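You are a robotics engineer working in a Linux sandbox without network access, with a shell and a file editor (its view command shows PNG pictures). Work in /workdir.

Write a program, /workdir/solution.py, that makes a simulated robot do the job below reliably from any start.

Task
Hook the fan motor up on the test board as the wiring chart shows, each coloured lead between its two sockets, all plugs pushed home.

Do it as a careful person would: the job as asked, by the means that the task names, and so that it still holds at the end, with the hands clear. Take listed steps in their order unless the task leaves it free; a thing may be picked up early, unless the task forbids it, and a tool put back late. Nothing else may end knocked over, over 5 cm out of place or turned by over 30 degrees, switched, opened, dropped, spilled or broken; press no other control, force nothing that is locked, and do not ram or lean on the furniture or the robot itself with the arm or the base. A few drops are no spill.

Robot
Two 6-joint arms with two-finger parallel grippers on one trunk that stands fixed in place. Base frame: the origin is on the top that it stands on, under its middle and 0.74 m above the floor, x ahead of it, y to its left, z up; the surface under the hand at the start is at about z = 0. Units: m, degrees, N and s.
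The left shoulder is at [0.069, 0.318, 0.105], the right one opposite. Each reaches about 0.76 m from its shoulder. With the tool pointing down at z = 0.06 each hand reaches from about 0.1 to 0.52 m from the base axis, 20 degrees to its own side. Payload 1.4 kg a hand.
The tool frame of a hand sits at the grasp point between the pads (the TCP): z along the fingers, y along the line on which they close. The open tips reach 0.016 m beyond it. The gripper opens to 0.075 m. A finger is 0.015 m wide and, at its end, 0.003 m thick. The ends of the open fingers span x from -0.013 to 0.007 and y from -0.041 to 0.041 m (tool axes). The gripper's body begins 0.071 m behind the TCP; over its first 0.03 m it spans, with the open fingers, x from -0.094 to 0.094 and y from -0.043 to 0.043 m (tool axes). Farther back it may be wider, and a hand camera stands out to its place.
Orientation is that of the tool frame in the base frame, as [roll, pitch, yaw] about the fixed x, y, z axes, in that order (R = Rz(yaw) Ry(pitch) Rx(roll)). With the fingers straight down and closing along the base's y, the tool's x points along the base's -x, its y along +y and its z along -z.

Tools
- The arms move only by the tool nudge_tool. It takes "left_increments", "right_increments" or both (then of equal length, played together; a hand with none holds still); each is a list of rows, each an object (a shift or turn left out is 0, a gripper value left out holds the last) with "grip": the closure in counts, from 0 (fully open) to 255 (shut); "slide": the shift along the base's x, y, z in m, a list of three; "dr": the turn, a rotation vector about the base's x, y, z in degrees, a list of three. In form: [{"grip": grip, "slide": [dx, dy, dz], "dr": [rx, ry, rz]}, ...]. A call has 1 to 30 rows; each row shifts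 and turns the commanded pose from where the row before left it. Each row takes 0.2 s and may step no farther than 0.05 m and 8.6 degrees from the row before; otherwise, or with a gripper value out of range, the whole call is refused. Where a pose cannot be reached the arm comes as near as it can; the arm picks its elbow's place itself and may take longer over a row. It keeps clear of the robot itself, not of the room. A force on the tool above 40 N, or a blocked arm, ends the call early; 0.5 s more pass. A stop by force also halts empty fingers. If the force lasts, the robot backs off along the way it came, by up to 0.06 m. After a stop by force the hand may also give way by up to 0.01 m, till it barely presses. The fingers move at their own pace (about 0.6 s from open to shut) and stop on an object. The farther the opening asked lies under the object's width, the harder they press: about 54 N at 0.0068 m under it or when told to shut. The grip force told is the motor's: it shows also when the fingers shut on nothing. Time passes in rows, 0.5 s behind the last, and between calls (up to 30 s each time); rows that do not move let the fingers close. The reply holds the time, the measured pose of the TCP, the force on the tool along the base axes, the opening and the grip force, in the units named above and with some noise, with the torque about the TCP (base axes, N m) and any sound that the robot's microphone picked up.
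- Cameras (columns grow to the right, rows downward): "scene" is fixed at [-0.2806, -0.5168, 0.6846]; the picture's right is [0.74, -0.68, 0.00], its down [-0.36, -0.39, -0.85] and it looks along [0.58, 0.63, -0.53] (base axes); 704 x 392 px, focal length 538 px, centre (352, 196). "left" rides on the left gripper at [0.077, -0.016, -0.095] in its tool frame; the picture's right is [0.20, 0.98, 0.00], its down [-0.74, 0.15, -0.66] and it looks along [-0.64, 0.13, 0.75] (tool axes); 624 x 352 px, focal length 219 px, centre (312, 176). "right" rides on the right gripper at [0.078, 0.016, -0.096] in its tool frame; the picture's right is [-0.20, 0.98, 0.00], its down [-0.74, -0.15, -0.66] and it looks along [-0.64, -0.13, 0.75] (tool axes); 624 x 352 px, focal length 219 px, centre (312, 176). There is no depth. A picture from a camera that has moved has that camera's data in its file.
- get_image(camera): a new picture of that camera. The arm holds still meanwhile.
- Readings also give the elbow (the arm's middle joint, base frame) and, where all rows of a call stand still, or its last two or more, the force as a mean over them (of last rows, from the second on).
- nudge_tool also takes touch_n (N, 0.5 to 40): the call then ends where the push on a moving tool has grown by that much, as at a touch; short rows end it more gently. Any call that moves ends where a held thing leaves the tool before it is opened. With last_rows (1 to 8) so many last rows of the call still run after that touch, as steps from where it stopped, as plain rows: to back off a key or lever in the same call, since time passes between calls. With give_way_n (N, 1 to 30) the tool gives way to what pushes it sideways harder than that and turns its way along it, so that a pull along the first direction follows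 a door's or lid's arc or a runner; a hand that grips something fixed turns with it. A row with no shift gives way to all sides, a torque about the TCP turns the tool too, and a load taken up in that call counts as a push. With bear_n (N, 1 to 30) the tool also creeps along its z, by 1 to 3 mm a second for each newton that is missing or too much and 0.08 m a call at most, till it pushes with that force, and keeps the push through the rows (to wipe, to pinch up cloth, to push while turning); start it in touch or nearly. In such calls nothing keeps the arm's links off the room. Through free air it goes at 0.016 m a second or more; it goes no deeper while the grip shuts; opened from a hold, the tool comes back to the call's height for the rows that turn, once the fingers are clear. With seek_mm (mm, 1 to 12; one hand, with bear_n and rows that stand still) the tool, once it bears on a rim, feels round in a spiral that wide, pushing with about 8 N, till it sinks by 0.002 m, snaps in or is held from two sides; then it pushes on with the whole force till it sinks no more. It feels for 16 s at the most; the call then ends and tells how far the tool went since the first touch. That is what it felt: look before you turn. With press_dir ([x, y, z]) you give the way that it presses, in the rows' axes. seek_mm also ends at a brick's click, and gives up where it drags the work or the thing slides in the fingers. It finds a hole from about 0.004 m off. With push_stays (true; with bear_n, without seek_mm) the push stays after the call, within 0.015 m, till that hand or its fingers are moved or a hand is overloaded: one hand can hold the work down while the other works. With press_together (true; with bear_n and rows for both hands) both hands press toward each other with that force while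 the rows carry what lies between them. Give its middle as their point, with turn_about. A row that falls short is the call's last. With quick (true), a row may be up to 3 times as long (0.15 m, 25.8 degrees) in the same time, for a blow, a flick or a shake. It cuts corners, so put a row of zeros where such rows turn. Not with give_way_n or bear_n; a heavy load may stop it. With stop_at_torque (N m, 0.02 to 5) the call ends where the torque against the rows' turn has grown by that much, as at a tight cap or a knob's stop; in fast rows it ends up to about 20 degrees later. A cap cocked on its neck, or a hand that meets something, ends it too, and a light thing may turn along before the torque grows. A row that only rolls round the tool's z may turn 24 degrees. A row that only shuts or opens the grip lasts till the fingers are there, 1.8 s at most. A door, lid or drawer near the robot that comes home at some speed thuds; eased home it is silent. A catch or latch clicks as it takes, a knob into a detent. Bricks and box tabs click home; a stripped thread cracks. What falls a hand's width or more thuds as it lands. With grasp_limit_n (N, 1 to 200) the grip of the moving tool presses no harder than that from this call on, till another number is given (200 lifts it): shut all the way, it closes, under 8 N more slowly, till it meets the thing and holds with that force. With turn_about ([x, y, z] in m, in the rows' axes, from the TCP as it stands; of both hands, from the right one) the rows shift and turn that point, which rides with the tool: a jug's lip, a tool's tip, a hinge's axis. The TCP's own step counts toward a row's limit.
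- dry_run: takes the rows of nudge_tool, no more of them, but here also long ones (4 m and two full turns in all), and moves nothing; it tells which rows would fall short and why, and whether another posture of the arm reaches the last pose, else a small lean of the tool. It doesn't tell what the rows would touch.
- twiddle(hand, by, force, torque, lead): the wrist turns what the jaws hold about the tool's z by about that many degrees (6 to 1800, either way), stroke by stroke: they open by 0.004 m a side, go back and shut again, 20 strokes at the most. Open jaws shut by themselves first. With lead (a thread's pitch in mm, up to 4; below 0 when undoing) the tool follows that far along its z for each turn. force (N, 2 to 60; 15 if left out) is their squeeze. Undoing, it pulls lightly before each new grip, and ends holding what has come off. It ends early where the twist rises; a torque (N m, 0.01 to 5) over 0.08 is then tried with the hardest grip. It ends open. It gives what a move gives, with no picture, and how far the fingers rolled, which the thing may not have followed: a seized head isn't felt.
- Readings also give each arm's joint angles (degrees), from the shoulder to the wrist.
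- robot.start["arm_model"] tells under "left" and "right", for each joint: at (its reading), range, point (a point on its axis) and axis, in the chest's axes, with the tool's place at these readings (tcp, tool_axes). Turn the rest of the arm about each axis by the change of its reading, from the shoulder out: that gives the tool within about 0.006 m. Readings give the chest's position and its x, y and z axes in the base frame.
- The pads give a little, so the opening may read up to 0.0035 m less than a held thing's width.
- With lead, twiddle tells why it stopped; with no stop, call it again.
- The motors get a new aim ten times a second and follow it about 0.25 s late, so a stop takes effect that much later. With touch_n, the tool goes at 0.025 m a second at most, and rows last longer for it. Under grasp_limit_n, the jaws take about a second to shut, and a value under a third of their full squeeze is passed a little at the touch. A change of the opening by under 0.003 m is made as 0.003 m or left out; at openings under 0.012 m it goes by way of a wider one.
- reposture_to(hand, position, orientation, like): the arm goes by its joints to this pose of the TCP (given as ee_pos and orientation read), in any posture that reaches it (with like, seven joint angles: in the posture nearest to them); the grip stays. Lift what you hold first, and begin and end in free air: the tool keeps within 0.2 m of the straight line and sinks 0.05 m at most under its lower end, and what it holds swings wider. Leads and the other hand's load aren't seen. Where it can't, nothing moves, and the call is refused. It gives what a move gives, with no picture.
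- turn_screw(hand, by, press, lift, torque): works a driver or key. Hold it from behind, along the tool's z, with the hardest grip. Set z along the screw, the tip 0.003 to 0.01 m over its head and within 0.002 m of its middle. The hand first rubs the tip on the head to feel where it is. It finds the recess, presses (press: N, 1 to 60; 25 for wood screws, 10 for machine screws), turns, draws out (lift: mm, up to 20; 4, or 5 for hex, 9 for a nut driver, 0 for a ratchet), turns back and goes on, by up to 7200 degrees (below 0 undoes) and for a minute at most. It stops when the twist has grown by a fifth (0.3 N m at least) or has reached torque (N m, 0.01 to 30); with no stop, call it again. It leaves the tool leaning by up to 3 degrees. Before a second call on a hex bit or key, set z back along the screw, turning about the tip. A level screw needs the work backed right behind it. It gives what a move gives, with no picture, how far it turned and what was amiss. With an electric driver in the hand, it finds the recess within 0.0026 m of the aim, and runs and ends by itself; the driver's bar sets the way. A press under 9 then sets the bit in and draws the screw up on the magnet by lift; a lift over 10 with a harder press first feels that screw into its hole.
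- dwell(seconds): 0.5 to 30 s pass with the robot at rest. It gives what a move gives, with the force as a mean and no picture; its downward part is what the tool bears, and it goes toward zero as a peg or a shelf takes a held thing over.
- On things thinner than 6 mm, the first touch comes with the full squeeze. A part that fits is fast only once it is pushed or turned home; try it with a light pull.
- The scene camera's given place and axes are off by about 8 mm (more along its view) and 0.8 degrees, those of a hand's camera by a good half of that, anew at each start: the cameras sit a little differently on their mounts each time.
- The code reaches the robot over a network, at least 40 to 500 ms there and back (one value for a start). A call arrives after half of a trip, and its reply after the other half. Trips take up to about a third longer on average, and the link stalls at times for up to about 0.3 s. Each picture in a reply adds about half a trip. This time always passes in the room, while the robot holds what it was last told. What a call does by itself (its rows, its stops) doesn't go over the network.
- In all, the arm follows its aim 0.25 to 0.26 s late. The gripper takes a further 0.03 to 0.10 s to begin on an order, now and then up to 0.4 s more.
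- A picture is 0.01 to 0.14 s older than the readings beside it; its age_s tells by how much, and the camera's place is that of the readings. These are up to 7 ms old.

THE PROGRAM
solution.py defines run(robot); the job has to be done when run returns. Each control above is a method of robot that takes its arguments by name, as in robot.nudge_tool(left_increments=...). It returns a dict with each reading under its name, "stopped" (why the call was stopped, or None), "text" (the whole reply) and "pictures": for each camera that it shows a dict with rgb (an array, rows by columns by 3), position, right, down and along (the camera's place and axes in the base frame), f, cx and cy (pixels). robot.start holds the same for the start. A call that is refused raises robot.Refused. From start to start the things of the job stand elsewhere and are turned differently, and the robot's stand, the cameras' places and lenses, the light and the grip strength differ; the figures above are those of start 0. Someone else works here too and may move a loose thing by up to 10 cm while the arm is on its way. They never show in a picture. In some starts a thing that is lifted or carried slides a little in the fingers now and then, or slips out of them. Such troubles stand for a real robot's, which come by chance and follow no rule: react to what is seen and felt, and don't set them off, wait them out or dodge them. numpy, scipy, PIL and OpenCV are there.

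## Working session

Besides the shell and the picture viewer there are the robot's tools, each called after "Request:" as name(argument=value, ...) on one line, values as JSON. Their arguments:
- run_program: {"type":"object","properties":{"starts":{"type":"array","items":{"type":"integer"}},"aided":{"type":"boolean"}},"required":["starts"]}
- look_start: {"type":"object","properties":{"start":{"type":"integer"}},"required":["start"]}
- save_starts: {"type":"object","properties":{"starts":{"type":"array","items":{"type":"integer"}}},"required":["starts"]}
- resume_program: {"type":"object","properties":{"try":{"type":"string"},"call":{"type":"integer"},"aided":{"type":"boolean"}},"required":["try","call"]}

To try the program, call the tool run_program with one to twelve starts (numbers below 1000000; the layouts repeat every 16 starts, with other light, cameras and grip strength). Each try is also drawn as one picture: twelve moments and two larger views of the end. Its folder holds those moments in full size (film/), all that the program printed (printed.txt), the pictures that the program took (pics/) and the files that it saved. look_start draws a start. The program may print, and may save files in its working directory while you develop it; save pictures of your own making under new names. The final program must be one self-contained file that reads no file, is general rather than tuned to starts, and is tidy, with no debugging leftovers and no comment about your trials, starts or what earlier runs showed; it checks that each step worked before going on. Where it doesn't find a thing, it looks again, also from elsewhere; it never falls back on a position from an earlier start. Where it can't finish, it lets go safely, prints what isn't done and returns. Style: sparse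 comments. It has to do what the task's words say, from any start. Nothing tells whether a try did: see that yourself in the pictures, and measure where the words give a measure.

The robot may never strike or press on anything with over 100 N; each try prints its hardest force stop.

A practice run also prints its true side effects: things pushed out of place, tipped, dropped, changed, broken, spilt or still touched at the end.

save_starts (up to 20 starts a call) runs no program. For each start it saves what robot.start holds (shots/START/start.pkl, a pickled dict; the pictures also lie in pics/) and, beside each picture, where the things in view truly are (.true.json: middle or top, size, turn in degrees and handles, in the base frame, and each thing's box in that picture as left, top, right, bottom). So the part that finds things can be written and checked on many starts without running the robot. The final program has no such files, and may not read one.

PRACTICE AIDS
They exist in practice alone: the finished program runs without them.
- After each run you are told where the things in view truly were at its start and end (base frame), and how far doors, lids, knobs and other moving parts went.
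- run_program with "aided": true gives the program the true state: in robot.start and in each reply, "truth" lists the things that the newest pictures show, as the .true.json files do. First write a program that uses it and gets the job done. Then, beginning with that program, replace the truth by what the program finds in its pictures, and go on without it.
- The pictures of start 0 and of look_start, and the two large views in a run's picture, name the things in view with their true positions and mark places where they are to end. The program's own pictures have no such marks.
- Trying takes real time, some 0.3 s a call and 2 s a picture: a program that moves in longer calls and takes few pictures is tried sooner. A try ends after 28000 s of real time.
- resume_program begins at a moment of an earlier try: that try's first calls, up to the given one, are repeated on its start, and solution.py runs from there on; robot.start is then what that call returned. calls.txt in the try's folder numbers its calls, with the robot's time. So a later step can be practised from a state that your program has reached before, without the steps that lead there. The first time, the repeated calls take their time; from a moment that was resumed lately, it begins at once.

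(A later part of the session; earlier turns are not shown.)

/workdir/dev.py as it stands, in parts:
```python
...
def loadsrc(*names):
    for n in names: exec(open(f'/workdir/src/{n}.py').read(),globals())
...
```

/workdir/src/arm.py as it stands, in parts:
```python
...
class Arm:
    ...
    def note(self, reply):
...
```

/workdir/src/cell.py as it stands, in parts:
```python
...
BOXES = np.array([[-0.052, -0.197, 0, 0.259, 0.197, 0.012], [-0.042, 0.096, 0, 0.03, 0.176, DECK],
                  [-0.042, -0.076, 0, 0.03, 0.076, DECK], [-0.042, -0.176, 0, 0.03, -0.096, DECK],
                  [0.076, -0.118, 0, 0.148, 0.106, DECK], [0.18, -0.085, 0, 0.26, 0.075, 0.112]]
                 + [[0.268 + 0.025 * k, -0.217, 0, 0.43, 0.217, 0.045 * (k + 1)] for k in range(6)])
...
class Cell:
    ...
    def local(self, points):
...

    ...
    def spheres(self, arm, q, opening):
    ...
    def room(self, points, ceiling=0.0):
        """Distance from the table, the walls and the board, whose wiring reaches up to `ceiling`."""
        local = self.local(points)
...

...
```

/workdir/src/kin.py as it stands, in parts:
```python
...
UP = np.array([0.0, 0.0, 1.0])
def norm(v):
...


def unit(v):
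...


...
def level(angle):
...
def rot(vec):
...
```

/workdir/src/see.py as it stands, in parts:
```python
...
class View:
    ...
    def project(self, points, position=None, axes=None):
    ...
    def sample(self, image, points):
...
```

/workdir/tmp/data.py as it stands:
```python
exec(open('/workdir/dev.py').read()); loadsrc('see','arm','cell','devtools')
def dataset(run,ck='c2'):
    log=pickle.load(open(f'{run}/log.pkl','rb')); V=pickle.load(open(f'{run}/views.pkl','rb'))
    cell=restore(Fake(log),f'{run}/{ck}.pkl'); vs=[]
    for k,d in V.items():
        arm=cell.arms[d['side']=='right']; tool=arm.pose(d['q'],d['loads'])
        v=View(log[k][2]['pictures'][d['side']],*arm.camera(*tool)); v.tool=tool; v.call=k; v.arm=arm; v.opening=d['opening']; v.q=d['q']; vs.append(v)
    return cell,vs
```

View /workdir/tmp/a.png

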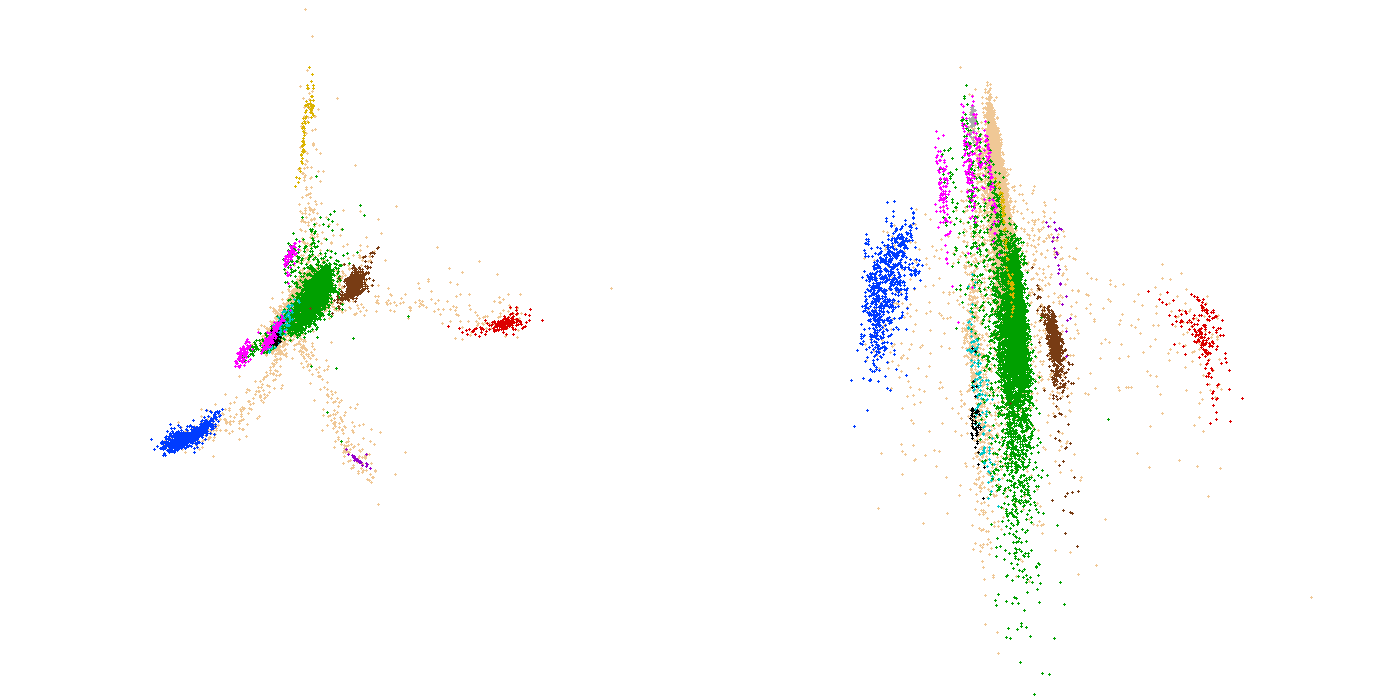

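```bash
cd /workdir && cat > src/plugs.py <<'E'


# Mean and spread of lightness, log red/green and log green/blue, measured against the table top.
PLASTICS = {"blue": [[-0.43, -0.58, -0.86], [0.35, 0.12, 0.14]], "brown": [[-0.71, 0.27, 0.1], [0.3, 0.045, 0.08]],
            "white": [[0.3, -0.14, -0.24], [0.3, 0.035, 0.06]], "yellow": [[-0.22, 0.03, 1.1], [0.35, 0.06, 0.25]],
            "red": [[-0.67, 0.98, -0.15], [0.35, 0.2, 0.09]], "black": [[-1.15, -0.12, -0.23], [0.3, 0.04, 0.08]],
            "purple": [[-0.38, 0.29, -0.98], [0.35, 0.08, 0.17]]}
SURFACES = np.array([[[0, 0, 0], [0.35, 0.035, 0.07]], [[-0.66, 0.07, 0.01], [0.45, 0.04, 0.09]],
                     [[0.29, -0.11, -0.16], [0.3, 0.03, 0.05]], [[0.14, -0.15, -0.26], [0.3, 0.03, 0.05]],
                     [[0.11, -0.04, 0.28], [0.35, 0.03, 0.08]], [[0.04, -0.28, -0.34], [0.35, 0.04, 0.06]]])
RADIUS, PIN, LENGTH = 0.0065, 0.017, 0.055
# Points of a plug's outline: distance from the tip, from the axis, outward normal along and across, and weight.
OUTLINE = np.array([[s, side * t, ns, side * nt, w] for side in (-1, 1) for s, t, ns, nt, w in
                    [(s, RADIUS, 0, 1, 1) for s in (0.02, 0.025, 0.03, 0.035, 0.041)]
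                    + [(PIN, 0.0039, -1, 0, 1), (PIN, 0.005, -0.9, 0.3, 1), (0.047, 0.0053, 0.3, 0.95, 1),
                       (0.052, 0.0038, 0.3, 0.95, 1), (0.06, 0.002, 0, 1, 0.7), (0.067, 0.002, 0, 1, 0.5)]])


class Plug:
    """A plug's place: the tip of its pin, and the way that it points."""

    def __init__(self, tip, axis, score=0.0):
        self.tip, self.axis, self.score = tip, axis, score

    def at(self, distance):
        return self.tip - distance * self.axis


def climb(score, start, spread, rng, rounds=8):
    """Cross-entropy search for the best score near `start`."""
    mean, cov = np.array(start, float), np.diag(np.square(spread))
    for _ in range(rounds):
        x = rng.multivariate_normal(mean, cov, 160, method="cholesky")
        elite = x[np.argsort(-score(x))[:20]]
        mean, cov = elite.mean(0), 0.25 * cov + 0.9 * np.cov(elite.T)
    return mean, float(score(mean[None])[0])


class Scene:
    """A hand camera's picture, sorted by colour with the help of what is known to stand in it."""

    def __init__(self, cell, arm, view):
        self.cell, self.view, self.shares = cell, view, {}
        h, w = view.rgb.shape[:2]
        rays = view.ray(np.stack(np.meshgrid(np.arange(2, w, 4), np.arange(2, h, 4)), -1))
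        boxes = np.r_[[[-0.03 - cell.board[0], -0.6, -1, 0.43, 0.6, 0]], BOXES].reshape(-1, 2, 3)
        t = (boxes - cell.local(view.position)) / (rays @ rot([0, 0, cell.board[2]]) + 1e-9)[..., None, None, :]
        near = t.min(-2).max(-1)
        near = np.where((near > 0) & (near < t.max(-2).min(-1)), near, 9.0)
        self.depth, surface = near.min(-1), np.where(near.min(-1) < 9, near.argmin(-1), len(boxes))
        self.hidden = cv2.resize((surface >= len(SURFACES)).astype(np.uint8), (w, h), interpolation=cv2.INTER_NEAREST)
        self.hide_robot(arm)
        tone = view.log @ np.array([[1 / 3, 1, 0], [1 / 3, -1, 1], [1 / 3, 0, -1]], np.float32)
        known = self.hidden[2::4, 2::4] == 0
        light = tone[2::4, 2::4][known] - SURFACES[surface[known], 0]
        self.tone = tone - (np.median(light, 0) if len(light) > 50 else 0).astype(np.float32)

    def hide_robot(self, arm):
        view, w = self.view, self.view.opening / 2
        finger = np.array([[x, w + y, z] for y0, y1, z, xs in ((-0.0005, 0.0035, 0.016, (0.007, -0.007)),
                                                               (-0.0005, 0.032, -0.066, (0.008, -0.094)))
                           for x in xs for y in (y0, y1)] + [[0.008, w + 0.029, -0.048]])
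        palm = np.array([[x, y, z] for x in (-0.094, 0.008) for y in (-0.05, 0.05) for z in (-0.066, -0.09)])
        p, R = view.tool
        for part in (finger, finger * [1, -1, 1], palm):
            cv2.fillConvexPoly(self.hidden, cv2.convexHull(view.project(p + part @ R.T).astype(np.int32)), 1)
        other = self.cell.other(arm)
        centres, radii = self.cell.spheres(other, other.q, other.opening)
        feet = [a.chain.base + [0, y, 0] for a in self.cell.arms for y in (-0.065, 0, 0.065)] + [np.zeros(3)]
        self.hide(np.r_[centres, feet], np.r_[radii + 0.015, [0.05] * 7])

    def hide(self, centres, radii):
        ball = unit(np.random.default_rng(0).normal(size=(40, 3)))
        for centre, radius in zip(centres, radii):
            if (centre - self.view.position) @ self.view.axes[:, 2] > radius + 0.01:
                outline = cv2.convexHull(self.view.project(centre + radius * ball).astype(np.int32))
                cv2.fillConvexPoly(self.hidden, outline, 1)

    def share(self, colour):
        """For each pixel, how likely it is to show this plastic."""
        if colour not in self.shares:
            kinds = {**PLASTICS, **{k: SURFACES[k] for k in (0, 1, 4, 5)}}
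            tone = cv2.GaussianBlur(self.tone, (0, 0), 0.6)
            odds = {k: (1 + np.square((tone - mean) / spread).sum(-1) / 5) ** -4 / spread.prod()
                    for k, (mean, spread) in zip(kinds, np.array(list(kinds.values()), np.float32))}
            total = sum(odds.values())
            self.shares = {k: cv2.GaussianBlur(odds[k] / total, (0, 0), 0.8) for k in PLASTICS}
        return self.shares[colour]

    def masked(self, colour):
        image = np.where(self.hidden, np.float32(np.nan), self.share(colour))
        image[[0, -1]] = image[:, [0, -1]] = np.nan
        return image

    def match(self, image, tip, axis, outline=OUTLINE, width=1.3):
        """How well the picture shows plugs at these places, from 0 to 1."""
        ray = tip - 0.03 * axis - self.view.position
        side = unit(np.cross(axis, ray))
        back = np.cross(side, unit(ray))
        s, t, ns, nt, weight = outline.T
        bulge = abs((unit(ray) * axis).sum(-1, keepdims=True)) * np.sqrt(RADIUS ** 2 - t ** 2) * (ns < 0)
        edge = tip[:, None] - s[:, None] * axis[:, None] + t[:, None] * side[:, None] - bulge[..., None] * back[:, None]
        step = (ns[:, None] * back[:, None] + nt[:, None] * side[:, None]) * (norm(ray) * width / self.view.f)[:, None, None]
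        inner, outer = self.view.sample(image, edge - step), self.view.sample(image, edge + step)
        return np.nan_to_num(inner - outer) @ weight / weight.sum()

    def spots(self, colour):
        """Places where this plastic shows as a patch as wide as a plug."""
        solid = ((self.share(colour) > 0.4) & (self.hidden == 0)).astype(np.uint8)
        depth = cv2.resize(self.depth, solid.shape[::-1], interpolation=cv2.INTER_NEAREST)
        pixels = cv2.GaussianBlur(cv2.distanceTransform(solid, cv2.DIST_L2, 5), (0, 0), 1.0)
        width, found = pixels * depth / self.view.f, []
        peaks = (pixels == cv2.dilate(pixels, np.ones((9, 9)))) & (pixels > 2) & (width > 0.0035) & (width < 0.016)
        for v, u in sorted(np.argwhere(peaks), key=lambda at: abs(width[tuple(at)] - RADIUS)):
            ray = self.view.ray([u + 0.5, v + 0.5])
            spot = self.view.position + ray * (depth[v, u] - RADIUS / max(-ray[2], 0.3))
            if -unit(ray)[2] > 0.4 and all(norm(spot - other) > 0.02 for other in found):
                found.append(spot)
        return found[:8]


def fit_plug(scenes, colour, spot):
    """The plug that best explains the pictures near this place; one that rests on something is preferred."""
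    cell, images = scenes[0].cell, [scene.masked(colour) for scene in scenes]

    def shape(x):
        axis = np.cos(x[:, 4:]) * level(x[:, 3]) + np.sin(x[:, 4:]) * UP
        return x[:, :3] + 0.03 * axis, axis

    def score(x, width=1.3):
        tip, axis = shape(x)
        gap = (cell.room(tip[:, None] - [[0], [PIN], [0.043]] * axis[:, None]) - [0.002, RADIUS, RADIUS]).min(1)
        return (np.mean([scene.match(image, tip, axis, width=width) for scene, image in zip(scenes, images)], 0)
                - 0.012 * np.log1p((gap / 0.002) ** 2) - 0.012 * np.log1p((x[:, 4] / 0.1) ** 2))

    yaw, along, across = (a.ravel() for a in np.meshgrid(np.arange(24) * math.pi / 12, np.arange(-3, 4), [-1, 0, 1]))
    seeds = np.c_[spot + 0.004 * along[:, None] * level(yaw) + 0.003 * across[:, None] * level(yaw + 1.57), yaw, 0 * yaw]
    rough = score(seeds, 2.5)
    seeds = seeds[[rough.argmax(), np.argmax(rough - (np.cos(yaw - yaw[rough.argmax()]) > -0.5))]]
    x, best = max((climb(score, seed, [0.003, 0.003, 0.004, 0.15, 0.15], cell.rng) for seed in seeds), key=lambda r: r[1])
    return Plug(*(part[0] for part in shape(x[None])), best)


def find_plugs(scene, colour):
    found = []
    for plug in sorted((fit_plug([scene], colour, spot) for spot in scene.spots(colour)), key=lambda plug: -plug.score):
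        if plug.score > 0.3 and all(norm(plug.at(0.03) - other.at(0.03)) > 0.011 for other in found):
            found.append(plug)
    return found
E
cat > tmp/p3.py <<'E'
exec(open('/workdir/tmp/data.py').read()); loadsrc('plugs')
import time
R=[]
for r in sorted(glob.glob('/workdir/runs/021_*'))[int(sys.argv[1])::2]:
    cell,vs=dataset(r); s=int(r.split('start')[1]); t0=time.time()
    for v in vs[::3][:5]+vs[16:]:
        o=cell.other(v.arm); log=v.arm.robot.log; o.note([l[2] for l in log[:v.call] if 'left_ee_pos' in l[2]][-1])
        sc=Scene(cell,v.arm,v)
        for c in PLASTICS:
            for p in find_plugs(sc,c): R.append((s,v.call,c,p.tip,p.axis,p.score,norm(p.tip-v.position),cell.local(p.at(0.03))))
    print(s,time.time()-t0)
pickle.dump(R,open(f'/workdir/tmp/det{sys.argv[1]}.pkl','wb'))
E
export OMP_NUM_THREADS=1 OPENBLAS_NUM_THREADS=1; (python3 tmp/p3.py 0 & python3 tmp/p3.py 1; wait)
cat > tmp/p4.py <<'E'
exec(open('/workdir/dev.py').read())
R=pickle.load(open('/workdir/tmp/det0.pkl','rb'))+pickle.load(open('/workdir/tmp/det1.pkl','rb'))
errs=[]; sc={}
for s in sorted(set(r[0] for r in R)):
    for c in 'blue brown white yellow red black purple'.split():
        D=sorted([r for r in R if r[0]==s and r[2]==c],key=lambda r:-r[5]); cl=[]
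        for r in D:
            for g in cl:
                if norm(g[0][7][:2]-r[7][:2])<0.018: g.append(r); break
            else: cl.append([r])
        cl.sort(key=lambda g:-sum(r[5]**2 for r in g))
        if len(cl)<2: print('MISSING',s,c,len(cl))
        for g in cl[:2]:
            for r in g:
                sc.setdefault(c,[]).append(r[5]); d=r[3]-g[0][3]; ang=np.degrees(np.arccos(np.clip(r[4]@g[0][4],-1,1)))
                if r is not g[0]: errs.append([*d*1e3,ang,r[5]])
                if ang>60: print('FLIP',s,r[1],c,round(r[5],2),round(r[6],2))
        for g in cl[2:]: print('FALSE',s,[r[1] for r in g],c,[round(r[5],2) for r in g],np.round(g[0][7],3))
E_=np.array(errs); 
for lo in (0.3,0.45,0.6): e=E_[(E_[:,4]>lo)&(E_[:,3]<60)]; print(lo,len(e),np.percentile(abs(e[:,:4]),[50,90,99],0).round(1).tolist())
for c,x in sc.items(): print(c,len(x),np.percentile(x,[10,50,90]).round(2))
E
python3 tmp/p4.py
```

```text
1 5.267200469970703
11 5.066319704055786
13 4.284186840057373
15 5.024562835693359
4 5.95242166519165
6 5.077899217605591
10 5.306910276412964
12 4.693740367889404
14 4.899223327636719
2 5.8531599044799805
5 4.9161670207977295
9 5.335864782333374
FALSE 1 [41, 14, 39] white [0.6, 0.5, 0.49] [0.021 0.167 0.052]
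FALSE 1 [47, 22, 28, 2] white [0.43, 0.43, 0.42, 0.35] [ 0.015 -0.074  0.053]
FALSE 1 [14, 41, 8] white [0.51, 0.45, 0.42] [0.017 0.074 0.053]
FALSE 1 [47, 2, 22, 28] white [0.5, 0.39, 0.33, 0.31] [0.023 0.031 0.053]
FALSE 1 [28, 47, 47] white [0.51, 0.45, 0.35] [-0.035 -0.063  0.049]
FALSE 1 [41, 8, 8] white [0.51, 0.43, 0.37] [-0.021  0.102  0.053]
FALSE 1 [2, 2] white [0.59, 0.46] [-0.031  0.142  0.055]
FALSE 1 [22, 28] white [0.43, 0.34] [ 0.019 -0.013  0.053]
FALSE 1 [37, 47] white [0.39, 0.36] [-0.244 -0.222  0.008]
FALSE 1 [8, 41] white [0.34, 0.33] [-0.033  0.035  0.053]
FALSE 1 [39] white [0.44] [-0.026  0.167  0.053]
FALSE 1 [2] white [0.44] [-0.041  0.124  0.058]
FALSE 1 [22] white [0.4] [ 0.018 -0.05   0.056]
FALSE 1 [22] white [0.34] [-0.033 -0.022  0.053]
FALSE 1 [8] white [0.34] [-0.026  0.065  0.053]
FALSE 1 [41] white [0.33] [0.264 0.19  0.012]
FALSE 1 [14] white [0.33] [0.022 0.135 0.056]
FALSE 1 [2] white [0.33] [-0.002  0.126  0.051]
FALSE 1 [2] white [0.31] [0.019 0.052 0.053]
FLIP 1 14 yellow 0.89 0.67
FALSE 1 [43] yellow [0.44] [ 0.261 -0.384  0.006]
FLIP 1 39 black 0.52 0.31
FLIP 1 41 black 0.43 0.31
FALSE 1 [47, 22, 22] black [0.45, 0.39, 0.31] [-0.005 -0.084  0.04 ]
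FALSE 1 [2, 8] black [0.58, 0.33] [-0.007  0.1    0.057]
FALSE 1 [47] black [0.66] [-0.003  0.014  0.052]
FALSE 1 [2] black [0.65] [0.118 0.267 0.002]
FALSE 1 [28, 8, 28, 47] black [0.33, 0.32, 0.31, 0.31] [0.113 0.054 0.053]
FALSE 1 [28, 47] black [0.44, 0.41] [ 0.006 -0.054  0.05 ]
FALSE 1 [47, 22] black [0.38, 0.37] [ 0.008 -0.011  0.04 ]
FALSE 1 [14] black [0.52] [-0.028  0.091  0.051]
FALSE 1 [47] black [0.47] [-0.235 -0.487  0.012]
FALSE 1 [28, 8] black [0.32, 0.3] [ 0.114 -0.017  0.052]
FALSE 1 [8, 47] black [0.31, 0.31] [0.117 0.005 0.052]
FALSE 1 [41] black [0.42] [0.027 0.063 0.014]
FALSE 1 [8] black [0.41] [0.01  0.055 0.054]
FALSE 1 [41] black [0.4] [-0.242  0.155  0.007]
FALSE 1 [28] black [0.37] [ 0.007 -0.117  0.052]
FALSE 1 [8] black [0.31] [ 0.116 -0.046  0.052]
FALSE 1 [8] black [0.31] [0.117 0.077 0.053]
FALSE 1 [28] purple [0.45] [ 0.096 -0.336  0.007]
FALSE 2 [48, 2, 27, 15] white [0.53, 0.51, 0.46, 0.37] [ 0.007 -0.079  0.054]
FALSE 2 [44, 38, 38, 38] white [0.6, 0.45, 0.38, 0.34] [0.021 0.167 0.053]
FALSE 2 [21, 48, 15] white [0.49, 0.47, 0.43] [0.014 0.024 0.052]
FALSE 2 [15, 21, 40, 48] white [0.47, 0.41, 0.36, 0.35] [-0.039 -0.087  0.052]
FALSE 2 [21, 21, 48] white [0.44, 0.44, 0.42] [-0.042  0.024  0.054]
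FALSE 2 [2, 27, 36, 36] white [0.44, 0.39, 0.33, 0.31] [-0.02  -0.063  0.054]
FALSE 2 [44, 42] white [0.49, 0.46] [-0.022  0.168  0.052]
FALSE 2 [21, 21] white [0.49, 0.41] [0.017 0.127 0.053]
FALSE 2 [27, 21, 48] white [0.4, 0.38, 0.32] [-0.043 -0.022  0.053]
FALSE 2 [44, 8] white [0.45, 0.36] [-0.01   0.104  0.053]
FALSE 2 [2] white [0.57] [ 0.249  0.269 -0.003]
FALSE 2 [8, 15] white [0.43, 0.34] [ 0.029 -0.043  0.054]
FALSE 2 [44] white [0.54] [0.021 0.104 0.052]
FALSE 2 [8, 8] white [0.36, 0.35] [-0.021  0.072  0.053]
FALSE 2 [8] white [0.49] [0.021 0.073 0.056]
FALSE 2 [15] white [0.42] [-0.039 -0.051  0.053]
FALSE 2 [48] white [0.4] [-0.047  0.047  0.046]
FALSE 2 [40] white [0.39] [ 0.025 -0.066  0.053]
FALSE 2 [44] white [0.37] [-0.028  0.124  0.053]
FALSE 2 [15] white [0.36] [ 0.012 -0.012  0.053]
FALSE 2 [27] white [0.31] [ 0.013 -0.031  0.053]
FLIP 2 15 black 0.35 0.24
FLIP 2 27 black 0.41 0.19
FLIP 2 15 black 0.37 0.24
FLIP 2 48 black 0.3 0.33
FALSE 2 [2, 42, 38, 44] black [0.5, 0.44, 0.41, 0.34] [ 0.121  0.262 -0.002]
FALSE 2 [48, 27, 8] black [0.72, 0.31, 0.3] [0.114 0.006 0.049]
FALSE 2 [44, 8, 44] black [0.6, 0.44, 0.31] [0.019 0.068 0.01 ]
FALSE 2 [48, 8] black [0.73, 0.33] [0.114 0.043 0.048]
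FALSE 2 [2, 38, 44] black [0.49, 0.44, 0.31] [0.148 0.246 0.007]
FALSE 2 [21, 27, 15, 2] black [0.37, 0.36, 0.35, 0.33] [0.007 0.013 0.053]
FALSE 2 [48] black [0.63] [ 0.101 -0.04   0.058]
FALSE 2 [8, 44] black [0.44, 0.41] [-0.005  0.085  0.049]
FALSE 2 [48] black [0.57] [-0.007  0.041  0.053]
FALSE 2 [27, 21] black [0.42, 0.39] [ 0.005 -0.019  0.055]
FALSE 2 [21, 36] black [0.42, 0.35] [ 0.006 -0.058  0.051]
FALSE 2 [36, 48] black [0.36, 0.35] [-0.02  -0.077  0.027]
FALSE 2 [38] black [0.48] [0.017 0.155 0.054]
FALSE 2 [21] black [0.42] [0.014 0.045 0.052]
FALSE 2 [8] black [0.37] [ 0.036 -0.022  0.017]
FALSE 2 [40] black [0.37] [-0.106  0.238  0.008]
FALSE 2 [36] black [0.35] [ 0.003 -0.145  0.052]
FALSE 2 [38] black [0.34] [-0.191  0.422  0.009]
FALSE 2 [21] black [0.33] [ 0.109 -0.013  0.055]
FALSE 2 [27] black [0.33] [0.116 0.083 0.053]
FLIP 2 40 purple 0.52 0.39
FALSE 4 [2, 15, 45, 43, 37] white [0.55, 0.51, 0.48, 0.47, 0.31] [0.008 0.166 0.054]
FALSE 4 [37, 45, 8, 23, 8] white [0.54, 0.51, 0.43, 0.42, 0.4] [0.019 0.075 0.052]
FALSE 4 [2, 23, 15, 41, 29] white [0.49, 0.48, 0.46, 0.45, 0.42] [ 0.014 -0.063  0.049]
FALSE 4 [37, 2, 45, 43] white [0.52, 0.51, 0.5, 0.46] [0.018 0.114 0.053]
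FALSE 4 [8, 2, 15, 2] white [0.42, 0.39, 0.36, 0.32] [-0.026  0.104  0.054]
FALSE 4 [15, 29] white [0.48, 0.44] [-0.037 -0.064  0.039]
FALSE 4 [37, 37] white [0.46, 0.39] [0.019 0.013 0.054]
FALSE 4 [15, 8] white [0.44, 0.41] [-0.023  0.065  0.054]
FALSE 4 [37, 45] white [0.44, 0.35] [0.019 0.042 0.052]
FALSE 4 [15, 29] white [0.43, 0.33] [-0.033  0.014  0.052]
FALSE 4 [45, 8] white [0.38, 0.36] [-0.029  0.163  0.043]
FALSE 4 [2] white [0.48] [0.001 0.071 0.056]
FALSE 4 [23] white [0.43] [-0.038 -0.031  0.051]
FALSE 4 [29] white [0.42] [-0.289  0.027  0.01 ]
FALSE 4 [23] white [0.41] [-0.038 -0.007  0.052]
FALSE 4 [45] white [0.4] [ 0.017 -0.006  0.06 ]
FALSE 4 [45] white [0.37] [0.013 0.146 0.055]
FALSE 4 [23] white [0.37] [-0.009 -0.069  0.054]
FALSE 4 [29] white [0.33] [-0.05  -0.267  0.006]
FLIP 4 29 yellow 0.47 0.38
FALSE 4 [45, 43, 37] black [0.48, 0.46, 0.45] [0.087 0.114 0.029]
FALSE 4 [2, 15, 8, 45] black [0.48, 0.41, 0.35, 0.31] [0.002 0.153 0.055]
FALSE 4 [8, 2, 43, 23] black [0.51, 0.37, 0.34, 0.32] [0.016 0.054 0.054]
FALSE 4 [45, 43, 37] black [0.48, 0.44, 0.42] [0.125 0.115 0.029]
FALSE 4 [2, 37] black [0.6, 0.43] [0.144 0.292 0.003]
FALSE 4 [29, 8, 15] black [0.53, 0.34, 0.32] [ 0.123 -0.028  0.053]
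FALSE 4 [37, 15, 23] black [0.5, 0.35, 0.34] [-0.02   0.088  0.046]
FALSE 4 [29, 15, 8, 15] black [0.42, 0.33, 0.32, 0.31] [ 0.115 -0.068  0.052]
FALSE 4 [29, 15] black [0.44, 0.42] [ 0.007 -0.055  0.052]
FALSE 4 [41] black [0.61] [ 0.111 -0.112  0.06 ]
FALSE 4 [8, 47, 15] black [0.36, 0.34, 0.33] [0.116 0.006 0.052]
FALSE 4 [8, 2] black [0.43, 0.39] [0.006 0.119 0.053]
FALSE 4 [29, 2] black [0.42, 0.38] [ 0.007 -0.019  0.049]
FALSE 4 [23, 29, 2] black [0.34, 0.32, 0.31] [-0.001  0.007  0.052]
FALSE 4 [41] black [0.56] [ 0.022 -0.081  0.039]
FALSE 4 [29] black [0.39] [ 0.114 -0.088  0.053]
FALSE 4 [29] black [0.36] [-0.048 -0.311  0.007]
FALSE 4 [15] black [0.33] [0.116 0.055 0.053]
FLIP 4 8 purple 0.58 0.54
FLIP 5 27 white 0.68 0.5
FLIP 5 8 white 0.51 0.43
FALSE 5 [8, 2, 20, 20, 44, 27] white [0.56, 0.48, 0.44, 0.39, 0.38, 0.34] [ 0.016 -0.063  0.052]
FALSE 5 [36, 14, 2] white [0.67, 0.42, 0.39] [0.02  0.167 0.052]
FALSE 5 [8, 2, 2] white [0.54, 0.51, 0.45] [-0.036 -0.037  0.052]
FALSE 5 [27, 14, 27] white [0.53, 0.45, 0.33] [0.033 0.137 0.057]
FALSE 5 [2, 14, 8] white [0.44, 0.44, 0.41] [0.009 0.07  0.055]
FALSE 5 [14, 27, 20, 8] white [0.37, 0.37, 0.34, 0.31] [0.016 0.028 0.053]
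FALSE 5 [2, 14] white [0.49, 0.36] [0.011 0.105 0.054]
FALSE 5 [14] white [0.52] [-0.036  0.044  0.05 ]
FALSE 5 [14] white [0.52] [-0.036  0.013  0.052]
FALSE 5 [20] white [0.44] [ 0.019 -0.013  0.053]
FALSE 5 [27] white [0.44] [-0.229 -0.267  0.007]
FALSE 5 [38] white [0.41] [-0.247 -0.272  0.01 ]
FALSE 5 [8] white [0.33] [-0.036 -0.011  0.05 ]
FLIP 5 2 yellow 0.74 0.54
FALSE 5 [27] yellow [0.48] [ 0.039 -0.16   0.04 ]
FALSE 5 [20, 27, 14] black [0.5, 0.37, 0.31] [ 0.001 -0.042  0.06 ]
FALSE 5 [20, 27] black [0.49, 0.47] [-0.    -0.073  0.06 ]
FALSE 5 [14, 27] black [0.54, 0.37] [0.119 0.012 0.047]
FALSE 5 [8, 14] black [0.42, 0.42] [0.011 0.051 0.056]
FALSE 5 [27] black [0.49] [0.029 0.068 0.028]
FALSE 5 [8] black [0.43] [ 0.006 -0.014  0.055]
FALSE 5 [27] black [0.43] [ 0.039 -0.062  0.038]
FALSE 5 [27] black [0.42] [0.039 0.012 0.04 ]
FALSE 5 [8] black [0.4] [0.006 0.021 0.056]
FALSE 5 [14] black [0.4] [-0.002  0.12   0.055]
FALSE 5 [20] black [0.35] [ 0.02  -0.082  0.04 ]
FALSE 5 [36] black [0.33] [0.016 0.155 0.053]
FALSE 5 [8] black [0.33] [0.113 0.075 0.052]
FALSE 6 [46] brown [0.38] [-0.007  0.202  0.017]
FALSE 6 [14, 27, 2, 21, 41, 8] white [0.66, 0.51, 0.47, 0.46, 0.39, 0.36] [ 0.015 -0.064  0.053]
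FALSE 6 [2, 44, 8, 27] white [0.5, 0.48, 0.48, 0.37] [0.008 0.105 0.055]
FALSE 6 [8, 2, 27] white [0.62, 0.43, 0.4] [0.016 0.073 0.053]
FALSE 6 [44, 2] white [0.61, 0.53] [0.021 0.167 0.053]
FALSE 6 [14, 2] white [0.52, 0.48] [-0.03  -0.064  0.053]
FALSE 6 [44, 8, 14] white [0.45, 0.42, 0.34] [-0.031  0.11   0.054]
FALSE 6 [27, 8] white [0.51, 0.41] [0.013 0.026 0.051]
FALSE 6 [14, 8] white [0.44, 0.41] [-0.032  0.067  0.053]
FALSE 6 [8, 14] white [0.37, 0.35] [-0.302  0.124  0.007]
FALSE 6 [27] white [0.43] [0.018 0.052 0.052]
FALSE 6 [14] white [0.42] [-0.04  -0.039  0.053]
FALSE 6 [14] white [0.39] [-0.04  -0.004  0.05 ]
FALSE 6 [8] white [0.37] [0.015 0.008 0.054]
FALSE 6 [27] white [0.33] [ 0.006 -0.01   0.052]
FALSE 6 [27] white [0.33] [0.021 0.138 0.05 ]
FLIP 6 37 black 0.39 0.33
FALSE 6 [46, 37, 8] black [0.55, 0.51, 0.42] [-0.027  0.083  0.041]
FALSE 6 [2, 44, 37] black [0.58, 0.44, 0.37] [0.132 0.246 0.004]
FALSE 6 [2, 27, 8] black [0.47, 0.46, 0.35] [0.004 0.056 0.054]
FALSE 6 [27, 41] black [0.6, 0.43] [ 0.011 -0.088  0.049]
FALSE 6 [8, 21] black [0.63, 0.32] [0.108 0.092 0.057]
FALSE 6 [14, 27, 2] black [0.46, 0.39, 0.34] [ 0.005 -0.015  0.055]
FALSE 6 [21, 14, 41] black [0.45, 0.35, 0.34] [ 0.124 -0.027  0.053]
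FALSE 6 [41, 14, 21] black [0.44, 0.36, 0.35] [ 0.118 -0.054  0.053]
FALSE 6 [2, 27] black [0.53, 0.37] [ 0.001 -0.057  0.044]
FALSE 6 [41] black [0.63] [ 0.027 -0.037  0.01 ]
FALSE 6 [41] black [0.62] [ 0.032 -0.067  0.025]
FALSE 6 [27, 2] black [0.44, 0.39] [-0.005  0.021  0.055]
FALSE 6 [14, 41] black [0.45, 0.37] [-0.003 -0.122  0.057]
FALSE 6 [41, 21] black [0.43, 0.31] [ 0.118 -0.09   0.053]
FALSE 6 [8, 14] black [0.41, 0.33] [0.007 0.121 0.053]
FALSE 6 [37] black [0.51] [0.164 0.028 0.018]
FALSE 6 [21, 8] black [0.39, 0.31] [0.116 0.054 0.052]
FALSE 6 [37] black [0.47] [0.135 0.114 0.036]
FALSE 6 [46] black [0.42] [0.075 0.127 0.034]
FALSE 6 [37] black [0.41] [0.036 0.015 0.019]
FALSE 6 [21] black [0.38] [0.116 0.018 0.053]
FALSE 6 [2] black [0.37] [0.004 0.152 0.054]
FALSE 9 [41, 15, 41] white [0.59, 0.55, 0.47] [0.016 0.167 0.053]
FALSE 9 [37, 29, 48, 23] white [0.5, 0.46, 0.43, 0.42] [ 0.021 -0.076  0.052]
FALSE 9 [15, 48, 37] white [0.48, 0.43, 0.36] [ 0.022 -0.045  0.053]
FALSE 9 [2, 41, 2] white [0.47, 0.41, 0.38] [-0.039  0.135  0.054]
FALSE 9 [15, 8] white [0.58, 0.43] [0.013 0.074 0.054]
FALSE 9 [2, 29, 23] white [0.46, 0.42, 0.38] [0.007 0.055 0.052]
FALSE 9 [48, 29, 37] white [0.42, 0.39, 0.38] [ 0.015 -0.016  0.054]
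FALSE 9 [8, 15] white [0.53, 0.43] [-0.042  0.033  0.052]
FALSE 9 [15, 8, 41] white [0.52, 0.31, 0.31] [0.015 0.109 0.053]
FALSE 9 [29, 48, 23] white [0.43, 0.38, 0.32] [-0.036 -0.043  0.052]
FALSE 9 [2, 29, 23] white [0.45, 0.36, 0.3] [0.008 0.025 0.053]
FALSE 9 [15, 8] white [0.51, 0.4] [-0.044  0.069  0.053]
FALSE 9 [23, 37, 29] white [0.38, 0.36, 0.36] [-0.033 -0.07   0.053]
FALSE 9 [48, 48] white [0.43, 0.33] [ 0.006 -0.059  0.055]
FALSE 9 [8, 41] white [0.38, 0.32] [-0.037  0.097  0.053]
FALSE 9 [48] white [0.41] [-0.05  -0.057  0.048]
FALSE 9 [8] white [0.4] [-0.041  0.01   0.053]
FALSE 9 [41] white [0.39] [0.016 0.131 0.053]
FALSE 9 [8] white [0.38] [-0.014  0.159  0.052]
FALSE 9 [23] white [0.37] [-0.01  -0.07   0.053]
FALSE 9 [2] white [0.35] [-0.021  0.045  0.053]
FALSE 9 [50] red [0.42] [-0.055  0.326  0.007]
FLIP 9 15 black 0.37 0.33
FLIP 9 15 black 0.35 0.38
FALSE 9 [48, 37, 2] black [0.67, 0.59, 0.45] [-0.008 -0.038  0.055]
FALSE 9 [48, 37, 29] black [0.68, 0.47, 0.41] [-0.011 -0.08   0.058]
FALSE 9 [37, 23, 29] black [0.66, 0.39, 0.34] [ 0.003 -0.068  0.057]
FALSE 9 [2, 29] black [0.49, 0.4] [0.011 0.089 0.043]
FALSE 9 [29, 29] black [0.52, 0.35] [-0.003 -0.002  0.061]
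FALSE 9 [8, 29, 2] black [0.37, 0.35, 0.34] [-0.011  0.019  0.053]
FALSE 9 [8] black [0.58] [-0.005  0.145  0.058]
FALSE 9 [23] black [0.57] [0.115 0.083 0.049]
FALSE 9 [37] black [0.55] [ 0.024 -0.081  0.039]
FALSE 9 [41] black [0.51] [0.013 0.154 0.054]
FALSE 9 [29, 23] black [0.39, 0.3] [ 0.007 -0.12   0.051]
FALSE 9 [15] black [0.46] [-0.033  0.09   0.049]
FALSE 9 [8] black [0.45] [0.005 0.05  0.053]
FALSE 9 [23] black [0.42] [ 0.006 -0.021  0.054]
FALSE 9 [8] black [0.37] [0.006 0.114 0.052]
FALSE 9 [23] black [0.33] [0.112 0.054 0.053]
FALSE 9 [48] black [0.31] [-0.006 -0.151  0.054]
FALSE 10 [38, 30, 2, 9, 24] white [0.52, 0.48, 0.47, 0.47, 0.35] [ 0.02  -0.077  0.052]
FALSE 10 [40, 46] white [0.64, 0.52] [0.021 0.168 0.052]
FALSE 10 [24, 24, 30, 16] white [0.45, 0.39, 0.34, 0.31] [0.027 0.045 0.053]
FALSE 10 [46, 40] white [0.5, 0.45] [-0.023  0.171  0.054]
FALSE 10 [16, 16] white [0.49, 0.45] [0.01  0.078 0.068]
FALSE 10 [9, 48] white [0.52, 0.39] [-0.044 -0.074  0.052]
FALSE 10 [16, 2, 30] white [0.39, 0.39, 0.32] [0.024 0.004 0.053]
FALSE 10 [2, 9] white [0.49, 0.38] [-0.049 -0.045  0.051]
FALSE 10 [16] white [0.47] [-0.029  0.105  0.053]
FALSE 10 [16] white [0.46] [0.015 0.106 0.055]
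FALSE 10 [16] white [0.44] [-0.147 -0.193  0.009]
FALSE 10 [24] white [0.39] [ 0.026 -0.044  0.055]
FALSE 10 [2] white [0.39] [-0.02  -0.05   0.053]
FALSE 10 [9] white [0.39] [-0.05  -0.012  0.049]
FALSE 10 [30] white [0.38] [0.03  0.022 0.024]
FALSE 10 [9] white [0.37] [0.01  0.026 0.053]
FALSE 10 [38] white [0.37] [-0.004 -0.077  0.053]
FALSE 10 [46] white [0.35] [0.021 0.143 0.053]
FALSE 10 [42] white [0.33] [ 0.029 -0.023  0.053]
FALSE 10 [2] white [0.31] [ 0.006 -0.027  0.053]
FALSE 10 [44] red [0.32] [-0.084  0.257  0.008]
FLIP 10 24 black 0.45 0.24
FALSE 10 [9] black [0.69] [0.002 0.018 0.044]
FALSE 10 [40, 46] black [0.49, 0.46] [0.101 0.298 0.013]
FALSE 10 [42, 30, 24, 30] black [0.34, 0.33, 0.31, 0.3] [0.116 0.024 0.055]
FALSE 10 [16, 16] black [0.45, 0.44] [-0.026  0.08   0.042]
FALSE 10 [38, 9] black [0.47, 0.41] [-0.    -0.065  0.058]
FALSE 10 [48, 42, 24] black [0.35, 0.32, 0.32] [ 0.112 -0.02   0.055]
FALSE 10 [30, 9] black [0.42, 0.31] [0.016 0.052 0.049]
FALSE 10 [9] black [0.52] [ 0.004 -0.02   0.049]
FALSE 10 [48, 42] black [0.37, 0.31] [ 0.112 -0.056  0.056]
FALSE 10 [48, 38] black [0.35, 0.31] [ 0.114 -0.089  0.052]
FALSE 10 [16] black [0.42] [0.011 0.079 0.04 ]
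FALSE 10 [48] black [0.39] [0.041 0.37  0.007]
FALSE 10 [16] black [0.39] [0.006 0.119 0.054]
FALSE 10 [30] black [0.37] [0.115 0.077 0.053]
FALSE 10 [2] black [0.35] [-0.015 -0.017  0.053]
FALSE 10 [40] black [0.34] [0.005 0.148 0.052]
FLIP 10 30 purple 0.65 0.48
FLIP 11 28 blue 0.57 0.39
FALSE 11 [2] blue [0.67] [-0.09  -0.259 -0.009]
FALSE 11 [45, 49, 22, 28, 2] white [0.51, 0.46, 0.43, 0.43, 0.38] [-0.037  0.012  0.055]
FALSE 11 [22, 45, 49, 14, 2] white [0.48, 0.45, 0.43, 0.4, 0.33] [-0.036 -0.032  0.042]
FALSE 11 [49, 8, 28, 8, 2] white [0.48, 0.42, 0.42, 0.41, 0.31] [0.015 0.064 0.054]
FALSE 11 [28, 49, 45, 8] white [0.51, 0.5, 0.34, 0.33] [-0.036  0.035  0.048]
FALSE 11 [28, 22, 28, 14] white [0.41, 0.39, 0.38, 0.37] [0.034 0.027 0.016]
FALSE 11 [22, 22] white [0.55, 0.43] [-0.027  0.139  0.053]
FALSE 11 [2, 22] white [0.43, 0.42] [ 0.015 -0.067  0.046]
FALSE 11 [22, 45] white [0.42, 0.32] [-0.035 -0.069  0.052]
FALSE 11 [14] white [0.48] [-0.007 -0.361  0.009]
FALSE 11 [28] white [0.47] [-0.001 -0.096  0.061]
FALSE 11 [8] white [0.47] [0.002 0.166 0.052]
FALSE 11 [8] white [0.45] [-0.022  0.103  0.053]
FALSE 11 [8] white [0.43] [-0.023  0.07   0.053]
FALSE 11 [22] white [0.43] [0.017 0.134 0.053]
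FALSE 11 [8] white [0.43] [0.021 0.103 0.052]
FALSE 11 [2] white [0.42] [-0.045 -0.016  0.05 ]
FALSE 11 [14] white [0.41] [-0.06  -0.362  0.006]
FALSE 11 [28] white [0.4] [0.025 0.004 0.053]
FALSE 11 [14] white [0.39] [-0.01  -0.38   0.007]
FALSE 11 [2] white [0.38] [ 0.018 -0.031  0.054]
FALSE 11 [14] white [0.37] [-0.093 -0.295  0.006]
FALSE 11 [14] white [0.37] [-0.069 -0.338  0.006]
FALSE 11 [2] white [0.36] [-0.014 -0.06   0.052]
FALSE 11 [45] white [0.34] [-0.036  0.117  0.054]
FALSE 11 [14] white [0.3] [0.029 0.048 0.015]
FLIP 11 22 black 0.64 0.33
FLIP 11 8 black 0.34 0.26
FALSE 11 [37, 42] black [0.66, 0.64] [ 0.141  0.244 -0.003]
FALSE 11 [45, 8, 49] black [0.58, 0.41, 0.32] [-0.001  0.113  0.048]
FALSE 11 [22, 49] black [0.41, 0.33] [-0.001 -0.012  0.055]
FALSE 11 [2, 49] black [0.38, 0.33] [0.005 0.023 0.053]
FALSE 11 [49, 45] black [0.34, 0.31] [-0.     0.088  0.034]
FALSE 11 [8] black [0.44] [0.036 0.005 0.023]
FALSE 11 [8] black [0.44] [0.013 0.151 0.061]
FALSE 11 [14, 28] black [0.31, 0.31] [0.116 0.076 0.052]
FALSE 11 [8] black [0.43] [ 0.035 -0.046  0.018]
FALSE 11 [22] black [0.36] [ 0.018 -0.084  0.04 ]
FALSE 11 [2] black [0.3] [-0.006 -0.035  0.054]
FALSE 12 [14, 8, 14, 2] white [0.54, 0.44, 0.39, 0.38] [0.021 0.075 0.059]
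FALSE 12 [2, 28, 8, 28] white [0.48, 0.46, 0.44, 0.34] [ 0.008 -0.064  0.053]
FALSE 12 [47, 37, 8] white [0.49, 0.45, 0.44] [-0.042 -0.065  0.027]
FALSE 12 [41, 41] white [0.65, 0.34] [0.02  0.166 0.052]
FALSE 12 [8, 8] white [0.46, 0.43] [-0.042 -0.009  0.053]
FALSE 12 [47] white [0.54] [-0.291 -0.159  0.007]
FALSE 12 [8, 2] white [0.34, 0.32] [0.015 0.046 0.055]
FALSE 12 [14] white [0.45] [-0.023  0.072  0.052]
FALSE 12 [41] white [0.44] [-0.033  0.111  0.052]
FALSE 12 [8] white [0.43] [0.021 0.014 0.053]
FALSE 12 [8] white [0.43] [ 0.011 -0.013  0.054]
FALSE 12 [2] white [0.4] [ 0.018 -0.036  0.051]
FALSE 12 [14] white [0.37] [-0.     0.068  0.045]
FALSE 12 [41] white [0.36] [-0.019  0.159  0.054]
FALSE 12 [37] white [0.33] [-0.019 -0.014  0.054]
FALSE 12 [14, 8, 8] black [0.47, 0.41, 0.39] [-0.008  0.083  0.044]
FALSE 12 [22, 14, 14] black [0.45, 0.35, 0.33] [0.117 0.036 0.054]
FALSE 12 [41] black [0.61] [ 0.139  0.255 -0.003]
FALSE 12 [37, 8, 43] black [0.36, 0.33, 0.31] [ 0.003 -0.146  0.053]
FALSE 12 [22, 37, 43] black [0.34, 0.31, 0.31] [ 0.115 -0.092  0.055]
FALSE 12 [22, 14] black [0.38, 0.31] [ 0.116 -0.014  0.054]
FALSE 12 [41] black [0.47] [0.007 0.153 0.05 ]
FALSE 12 [22, 43] black [0.34, 0.32] [ 0.116 -0.055  0.055]
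FALSE 12 [8] black [0.45] [-0.006 -0.001  0.058]
FALSE 12 [8] black [0.43] [-0.004 -0.083  0.041]
FALSE 12 [47] black [0.42] [-0.316 -0.137  0.007]
FALSE 12 [8] black [0.39] [-0.005 -0.019  0.055]
FALSE 12 [43] black [0.33] [ 0.115 -0.036  0.052]
FALSE 13 [41] blue [0.33] [-0.08  -0.263  0.003]
FLIP 13 2 white 0.43 0.23
FLIP 13 20 white 0.4 0.34
FALSE 13 [37] white [0.79] [0.242 0.288 0.006]
FALSE 13 [20, 2] white [0.57, 0.52] [-0.03   0.155  0.053]
FALSE 13 [8, 2, 26] white [0.48, 0.45, 0.35] [0.019 0.024 0.053]
FALSE 13 [14, 8, 43] white [0.44, 0.33, 0.33] [ 0.028 -0.045  0.052]
FALSE 13 [43, 8, 26] white [0.4, 0.35, 0.31] [ 0.022 -0.072  0.053]
FALSE 13 [20, 2] white [0.45, 0.4] [0.013 0.059 0.054]
FALSE 13 [26, 26] white [0.45, 0.34] [-0.002 -0.051  0.057]
FALSE 13 [14, 14] white [0.41, 0.37] [-0.022  0.071  0.052]
FALSE 13 [20] white [0.52] [0.018 0.156 0.051]
FALSE 13 [8, 26] white [0.4, 0.31] [ 0.018 -0.001  0.053]
FALSE 13 [8] white [0.5] [-0.035 -0.039  0.052]
FALSE 13 [8] white [0.5] [0.033 0.07  0.014]
FALSE 13 [2] white [0.47] [-0.038  0.138  0.053]
FALSE 13 [26] white [0.43] [-0.042 -0.072  0.051]
FALSE 13 [20] white [0.38] [-0.04   0.077  0.053]
FALSE 13 [8] white [0.37] [-0.036 -0.007  0.047]
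FALSE 13 [20] white [0.35] [-0.29  -0.276  0.012]
FALSE 13 [43] white [0.35] [-0.021 -0.078  0.053]
FALSE 13 [2] white [0.34] [0.014 0.125 0.054]
FALSE 13 [2] white [0.34] [0.014 0.091 0.054]
FALSE 13 [14] white [0.33] [0.028 0.042 0.053]
FALSE 13 [39] white [0.33] [0.199 0.31  0.006]
FLIP 13 43 black 0.47 0.34
FLIP 13 8 black 0.39 0.25
FALSE 13 [39, 37] black [0.65, 0.53] [ 0.101  0.266 -0.007]
FALSE 13 [20] black [0.72] [-0.001  0.151  0.051]
FALSE 13 [8] black [0.72] [0.108 0.063 0.061]
FALSE 13 [20] black [0.69] [-0.004  0.107  0.055]
FALSE 13 [43, 8] black [0.52, 0.44] [ 0.025 -0.081  0.036]
FALSE 13 [20, 8] black [0.41, 0.34] [0.007 0.05  0.052]
FALSE 13 [8, 26] black [0.38, 0.34] [ 0.007 -0.018  0.047]
FALSE 13 [43] black [0.39] [ 0.    -0.052  0.046]
FALSE 13 [43] black [0.39] [ 0.118 -0.055  0.057]
FALSE 13 [8] black [0.37] [0.008 0.014 0.052]
FALSE 13 [20] black [0.35] [0.012 0.088 0.041]
FALSE 13 [43] black [0.32] [ 0.003 -0.146  0.052]
FALSE 13 [43] black [0.32] [ 0.118 -0.089  0.053]
FALSE 14 [38] brown [0.38] [0.004 0.194 0.019]
FALSE 14 [8, 2, 2] white [0.59, 0.46, 0.41] [0.013 0.074 0.053]
FALSE 14 [2, 47, 41] white [0.56, 0.47, 0.42] [0.008 0.167 0.053]
FALSE 14 [45, 45, 22, 28] white [0.4, 0.35, 0.35, 0.32] [-0.031 -0.072  0.052]
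FALSE 14 [8, 2] white [0.49, 0.43] [0.015 0.11  0.053]
FALSE 14 [15, 8] white [0.43, 0.42] [-0.033  0.067  0.053]
FALSE 14 [8, 28] white [0.41, 0.35] [0.022 0.035 0.053]
FALSE 14 [8] white [0.51] [0.042 0.039 0.019]
FALSE 14 [28, 22] white [0.36, 0.3] [ 0.016 -0.046  0.053]
FALSE 14 [2] white [0.46] [-0.024 -0.055  0.053]
FALSE 14 [8] white [0.44] [-0.029  0.11   0.053]
FALSE 14 [15] white [0.4] [ 0.078 -0.087  0.027]
FALSE 14 [8] white [0.38] [-0.038  0.163  0.056]
FALSE 14 [28] white [0.38] [ 0.017 -0.01   0.051]
FALSE 14 [22] white [0.33] [0.017 0.13  0.053]
FALSE 14 [22] white [0.31] [-0.045 -0.047  0.053]
FLIP 14 38 black 0.41 0.31
FLIP 14 15 black 0.38 0.28
FALSE 14 [2, 38] black [0.51, 0.36] [0.133 0.3   0.006]
FALSE 14 [8] black [0.62] [0.106 0.093 0.057]
FALSE 14 [45, 22] black [0.4, 0.39] [ 0.    -0.084  0.037]
FALSE 14 [15] black [0.54] [0.021 0.083 0.043]
FALSE 14 [8, 8] black [0.35, 0.35] [0.108 0.032 0.053]
FALSE 14 [8] black [0.48] [ 0.112 -0.014  0.052]
FALSE 14 [2] black [0.46] [0.002 0.076 0.031]
FALSE 14 [22, 2] black [0.33, 0.31] [-0.005  0.022  0.054]
FALSE 14 [2, 22] black [0.32, 0.32] [-0.006 -0.023  0.054]
FALSE 14 [15] black [0.45] [0.13  0.114 0.031]
FALSE 14 [28] black [0.41] [-0.001 -0.064  0.054]
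FALSE 14 [15] black [0.39] [ 0.039 -0.004  0.018]
FALSE 14 [28] black [0.39] [-0.019 -0.083  0.043]
FALSE 14 [8] black [0.37] [0.015 0.051 0.045]
FALSE 14 [8] black [0.35] [0.006 0.121 0.052]
FALSE 14 [15] black [0.34] [0.172 0.033 0.023]
FALSE 14 [45] black [0.33] [ 0.001 -0.147  0.05 ]
FALSE 14 [2] black [0.31] [-0.003  0.047  0.051]
FLIP 14 2 purple 0.85 0.51
FALSE 14 [43] purple [0.33] [ 0.033 -0.302  0.007]
FALSE 15 [44, 44, 15, 8] white [0.62, 0.5, 0.49, 0.36] [0.012 0.166 0.054]
FALSE 15 [15, 15, 29, 8] white [0.55, 0.49, 0.45, 0.45] [0.014 0.076 0.054]
FALSE 15 [8, 8, 38, 29] white [0.56, 0.51, 0.48, 0.38] [-0.029 -0.064  0.053]
FALSE 15 [40, 40, 44] white [0.45, 0.4, 0.38] [-0.028  0.164  0.055]
FALSE 15 [2, 29] white [0.44, 0.41] [0.019 0.053 0.053]
FALSE 15 [2, 8] white [0.45, 0.38] [-0.044  0.025  0.055]
FALSE 15 [29, 2] white [0.41, 0.39] [0.014 0.024 0.052]
FALSE 15 [21, 21] white [0.4, 0.31] [ 0.02  -0.077  0.057]
FALSE 15 [29, 8] white [0.4, 0.3] [-0.036  0.095  0.045]
FALSE 15 [15] white [0.49] [ 0.023 -0.044  0.053]
FALSE 15 [2] white [0.44] [-0.044 -0.036  0.05 ]
FALSE 15 [15] white [0.41] [-0.044  0.047  0.052]
FALSE 15 [2] white [0.41] [-0.044 -0.017  0.053]
FALSE 15 [2] white [0.41] [0.013 0.094 0.052]
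FALSE 15 [29] white [0.4] [ 0.016 -0.005  0.053]
FALSE 15 [29] white [0.39] [0.015 0.127 0.052]
FLIP 15 46 red 0.37 0.4
FALSE 15 [15, 2, 29] black [0.6, 0.46, 0.46] [0.013 0.085 0.044]
FALSE 15 [29, 2, 8] black [0.38, 0.37, 0.36] [-0.002  0.02   0.055]
FALSE 15 [21, 2, 29] black [0.4, 0.36, 0.33] [-0.001 -0.084  0.04 ]
FALSE 15 [15] black [0.55] [-0.03   0.089  0.048]
FALSE 15 [15] black [0.52] [0.085 0.106 0.023]
FALSE 15 [8, 40] black [0.4, 0.33] [0.006 0.151 0.054]
FALSE 15 [21, 38] black [0.41, 0.3] [0.115 0.016 0.054]
FALSE 15 [21, 38] black [0.34, 0.31] [ 0.002 -0.147  0.053]
FALSE 15 [21] black [0.42] [0.115 0.052 0.054]
FALSE 15 [21] black [0.4] [ 0.115 -0.02   0.055]
FALSE 15 [8] black [0.39] [ 0.006 -0.014  0.055]
FALSE 15 [8] black [0.37] [0.006 0.056 0.053]
FALSE 15 [21] black [0.37] [ 0.114 -0.056  0.056]
FALSE 15 [8] black [0.35] [0.006 0.117 0.053]
FALSE 15 [29] black [0.35] [ 0.008 -0.052  0.045]
FALSE 15 [21] black [0.35] [ 0.114 -0.093  0.058]
FALSE 15 [38] black [0.32] [ 0.001 -0.125  0.053]
0.3 385 [[2.6, 2.0, 6.0, 11.8], [10.8, 7.0, 15.9, 30.0], [19.3, 15.3, 34.3, 47.1]]
0.45 358 [[2.5, 1.9, 6.1, 11.7], [10.6, 6.7, 15.8, 29.5], [18.6, 15.2, 35.1, 46.9]]
0.6 312 [[2.3, 1.7, 5.8, 10.5], [10.6, 5.8, 15.6, 28.8], [17.3, 11.3, 29.6, 47.0]]
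blue 71 [0.63 0.84 0.94]
brown 82 [0.58 0.75 0.88]
white 90 [0.61 0.8  0.87]
yellow 89 [0.59 0.79 0.9 ]
red 74 [0.54 0.9  0.97]
black 77 [0.36 0.52 0.7 ]
purple 99 [0.71 0.84 0.91]
```

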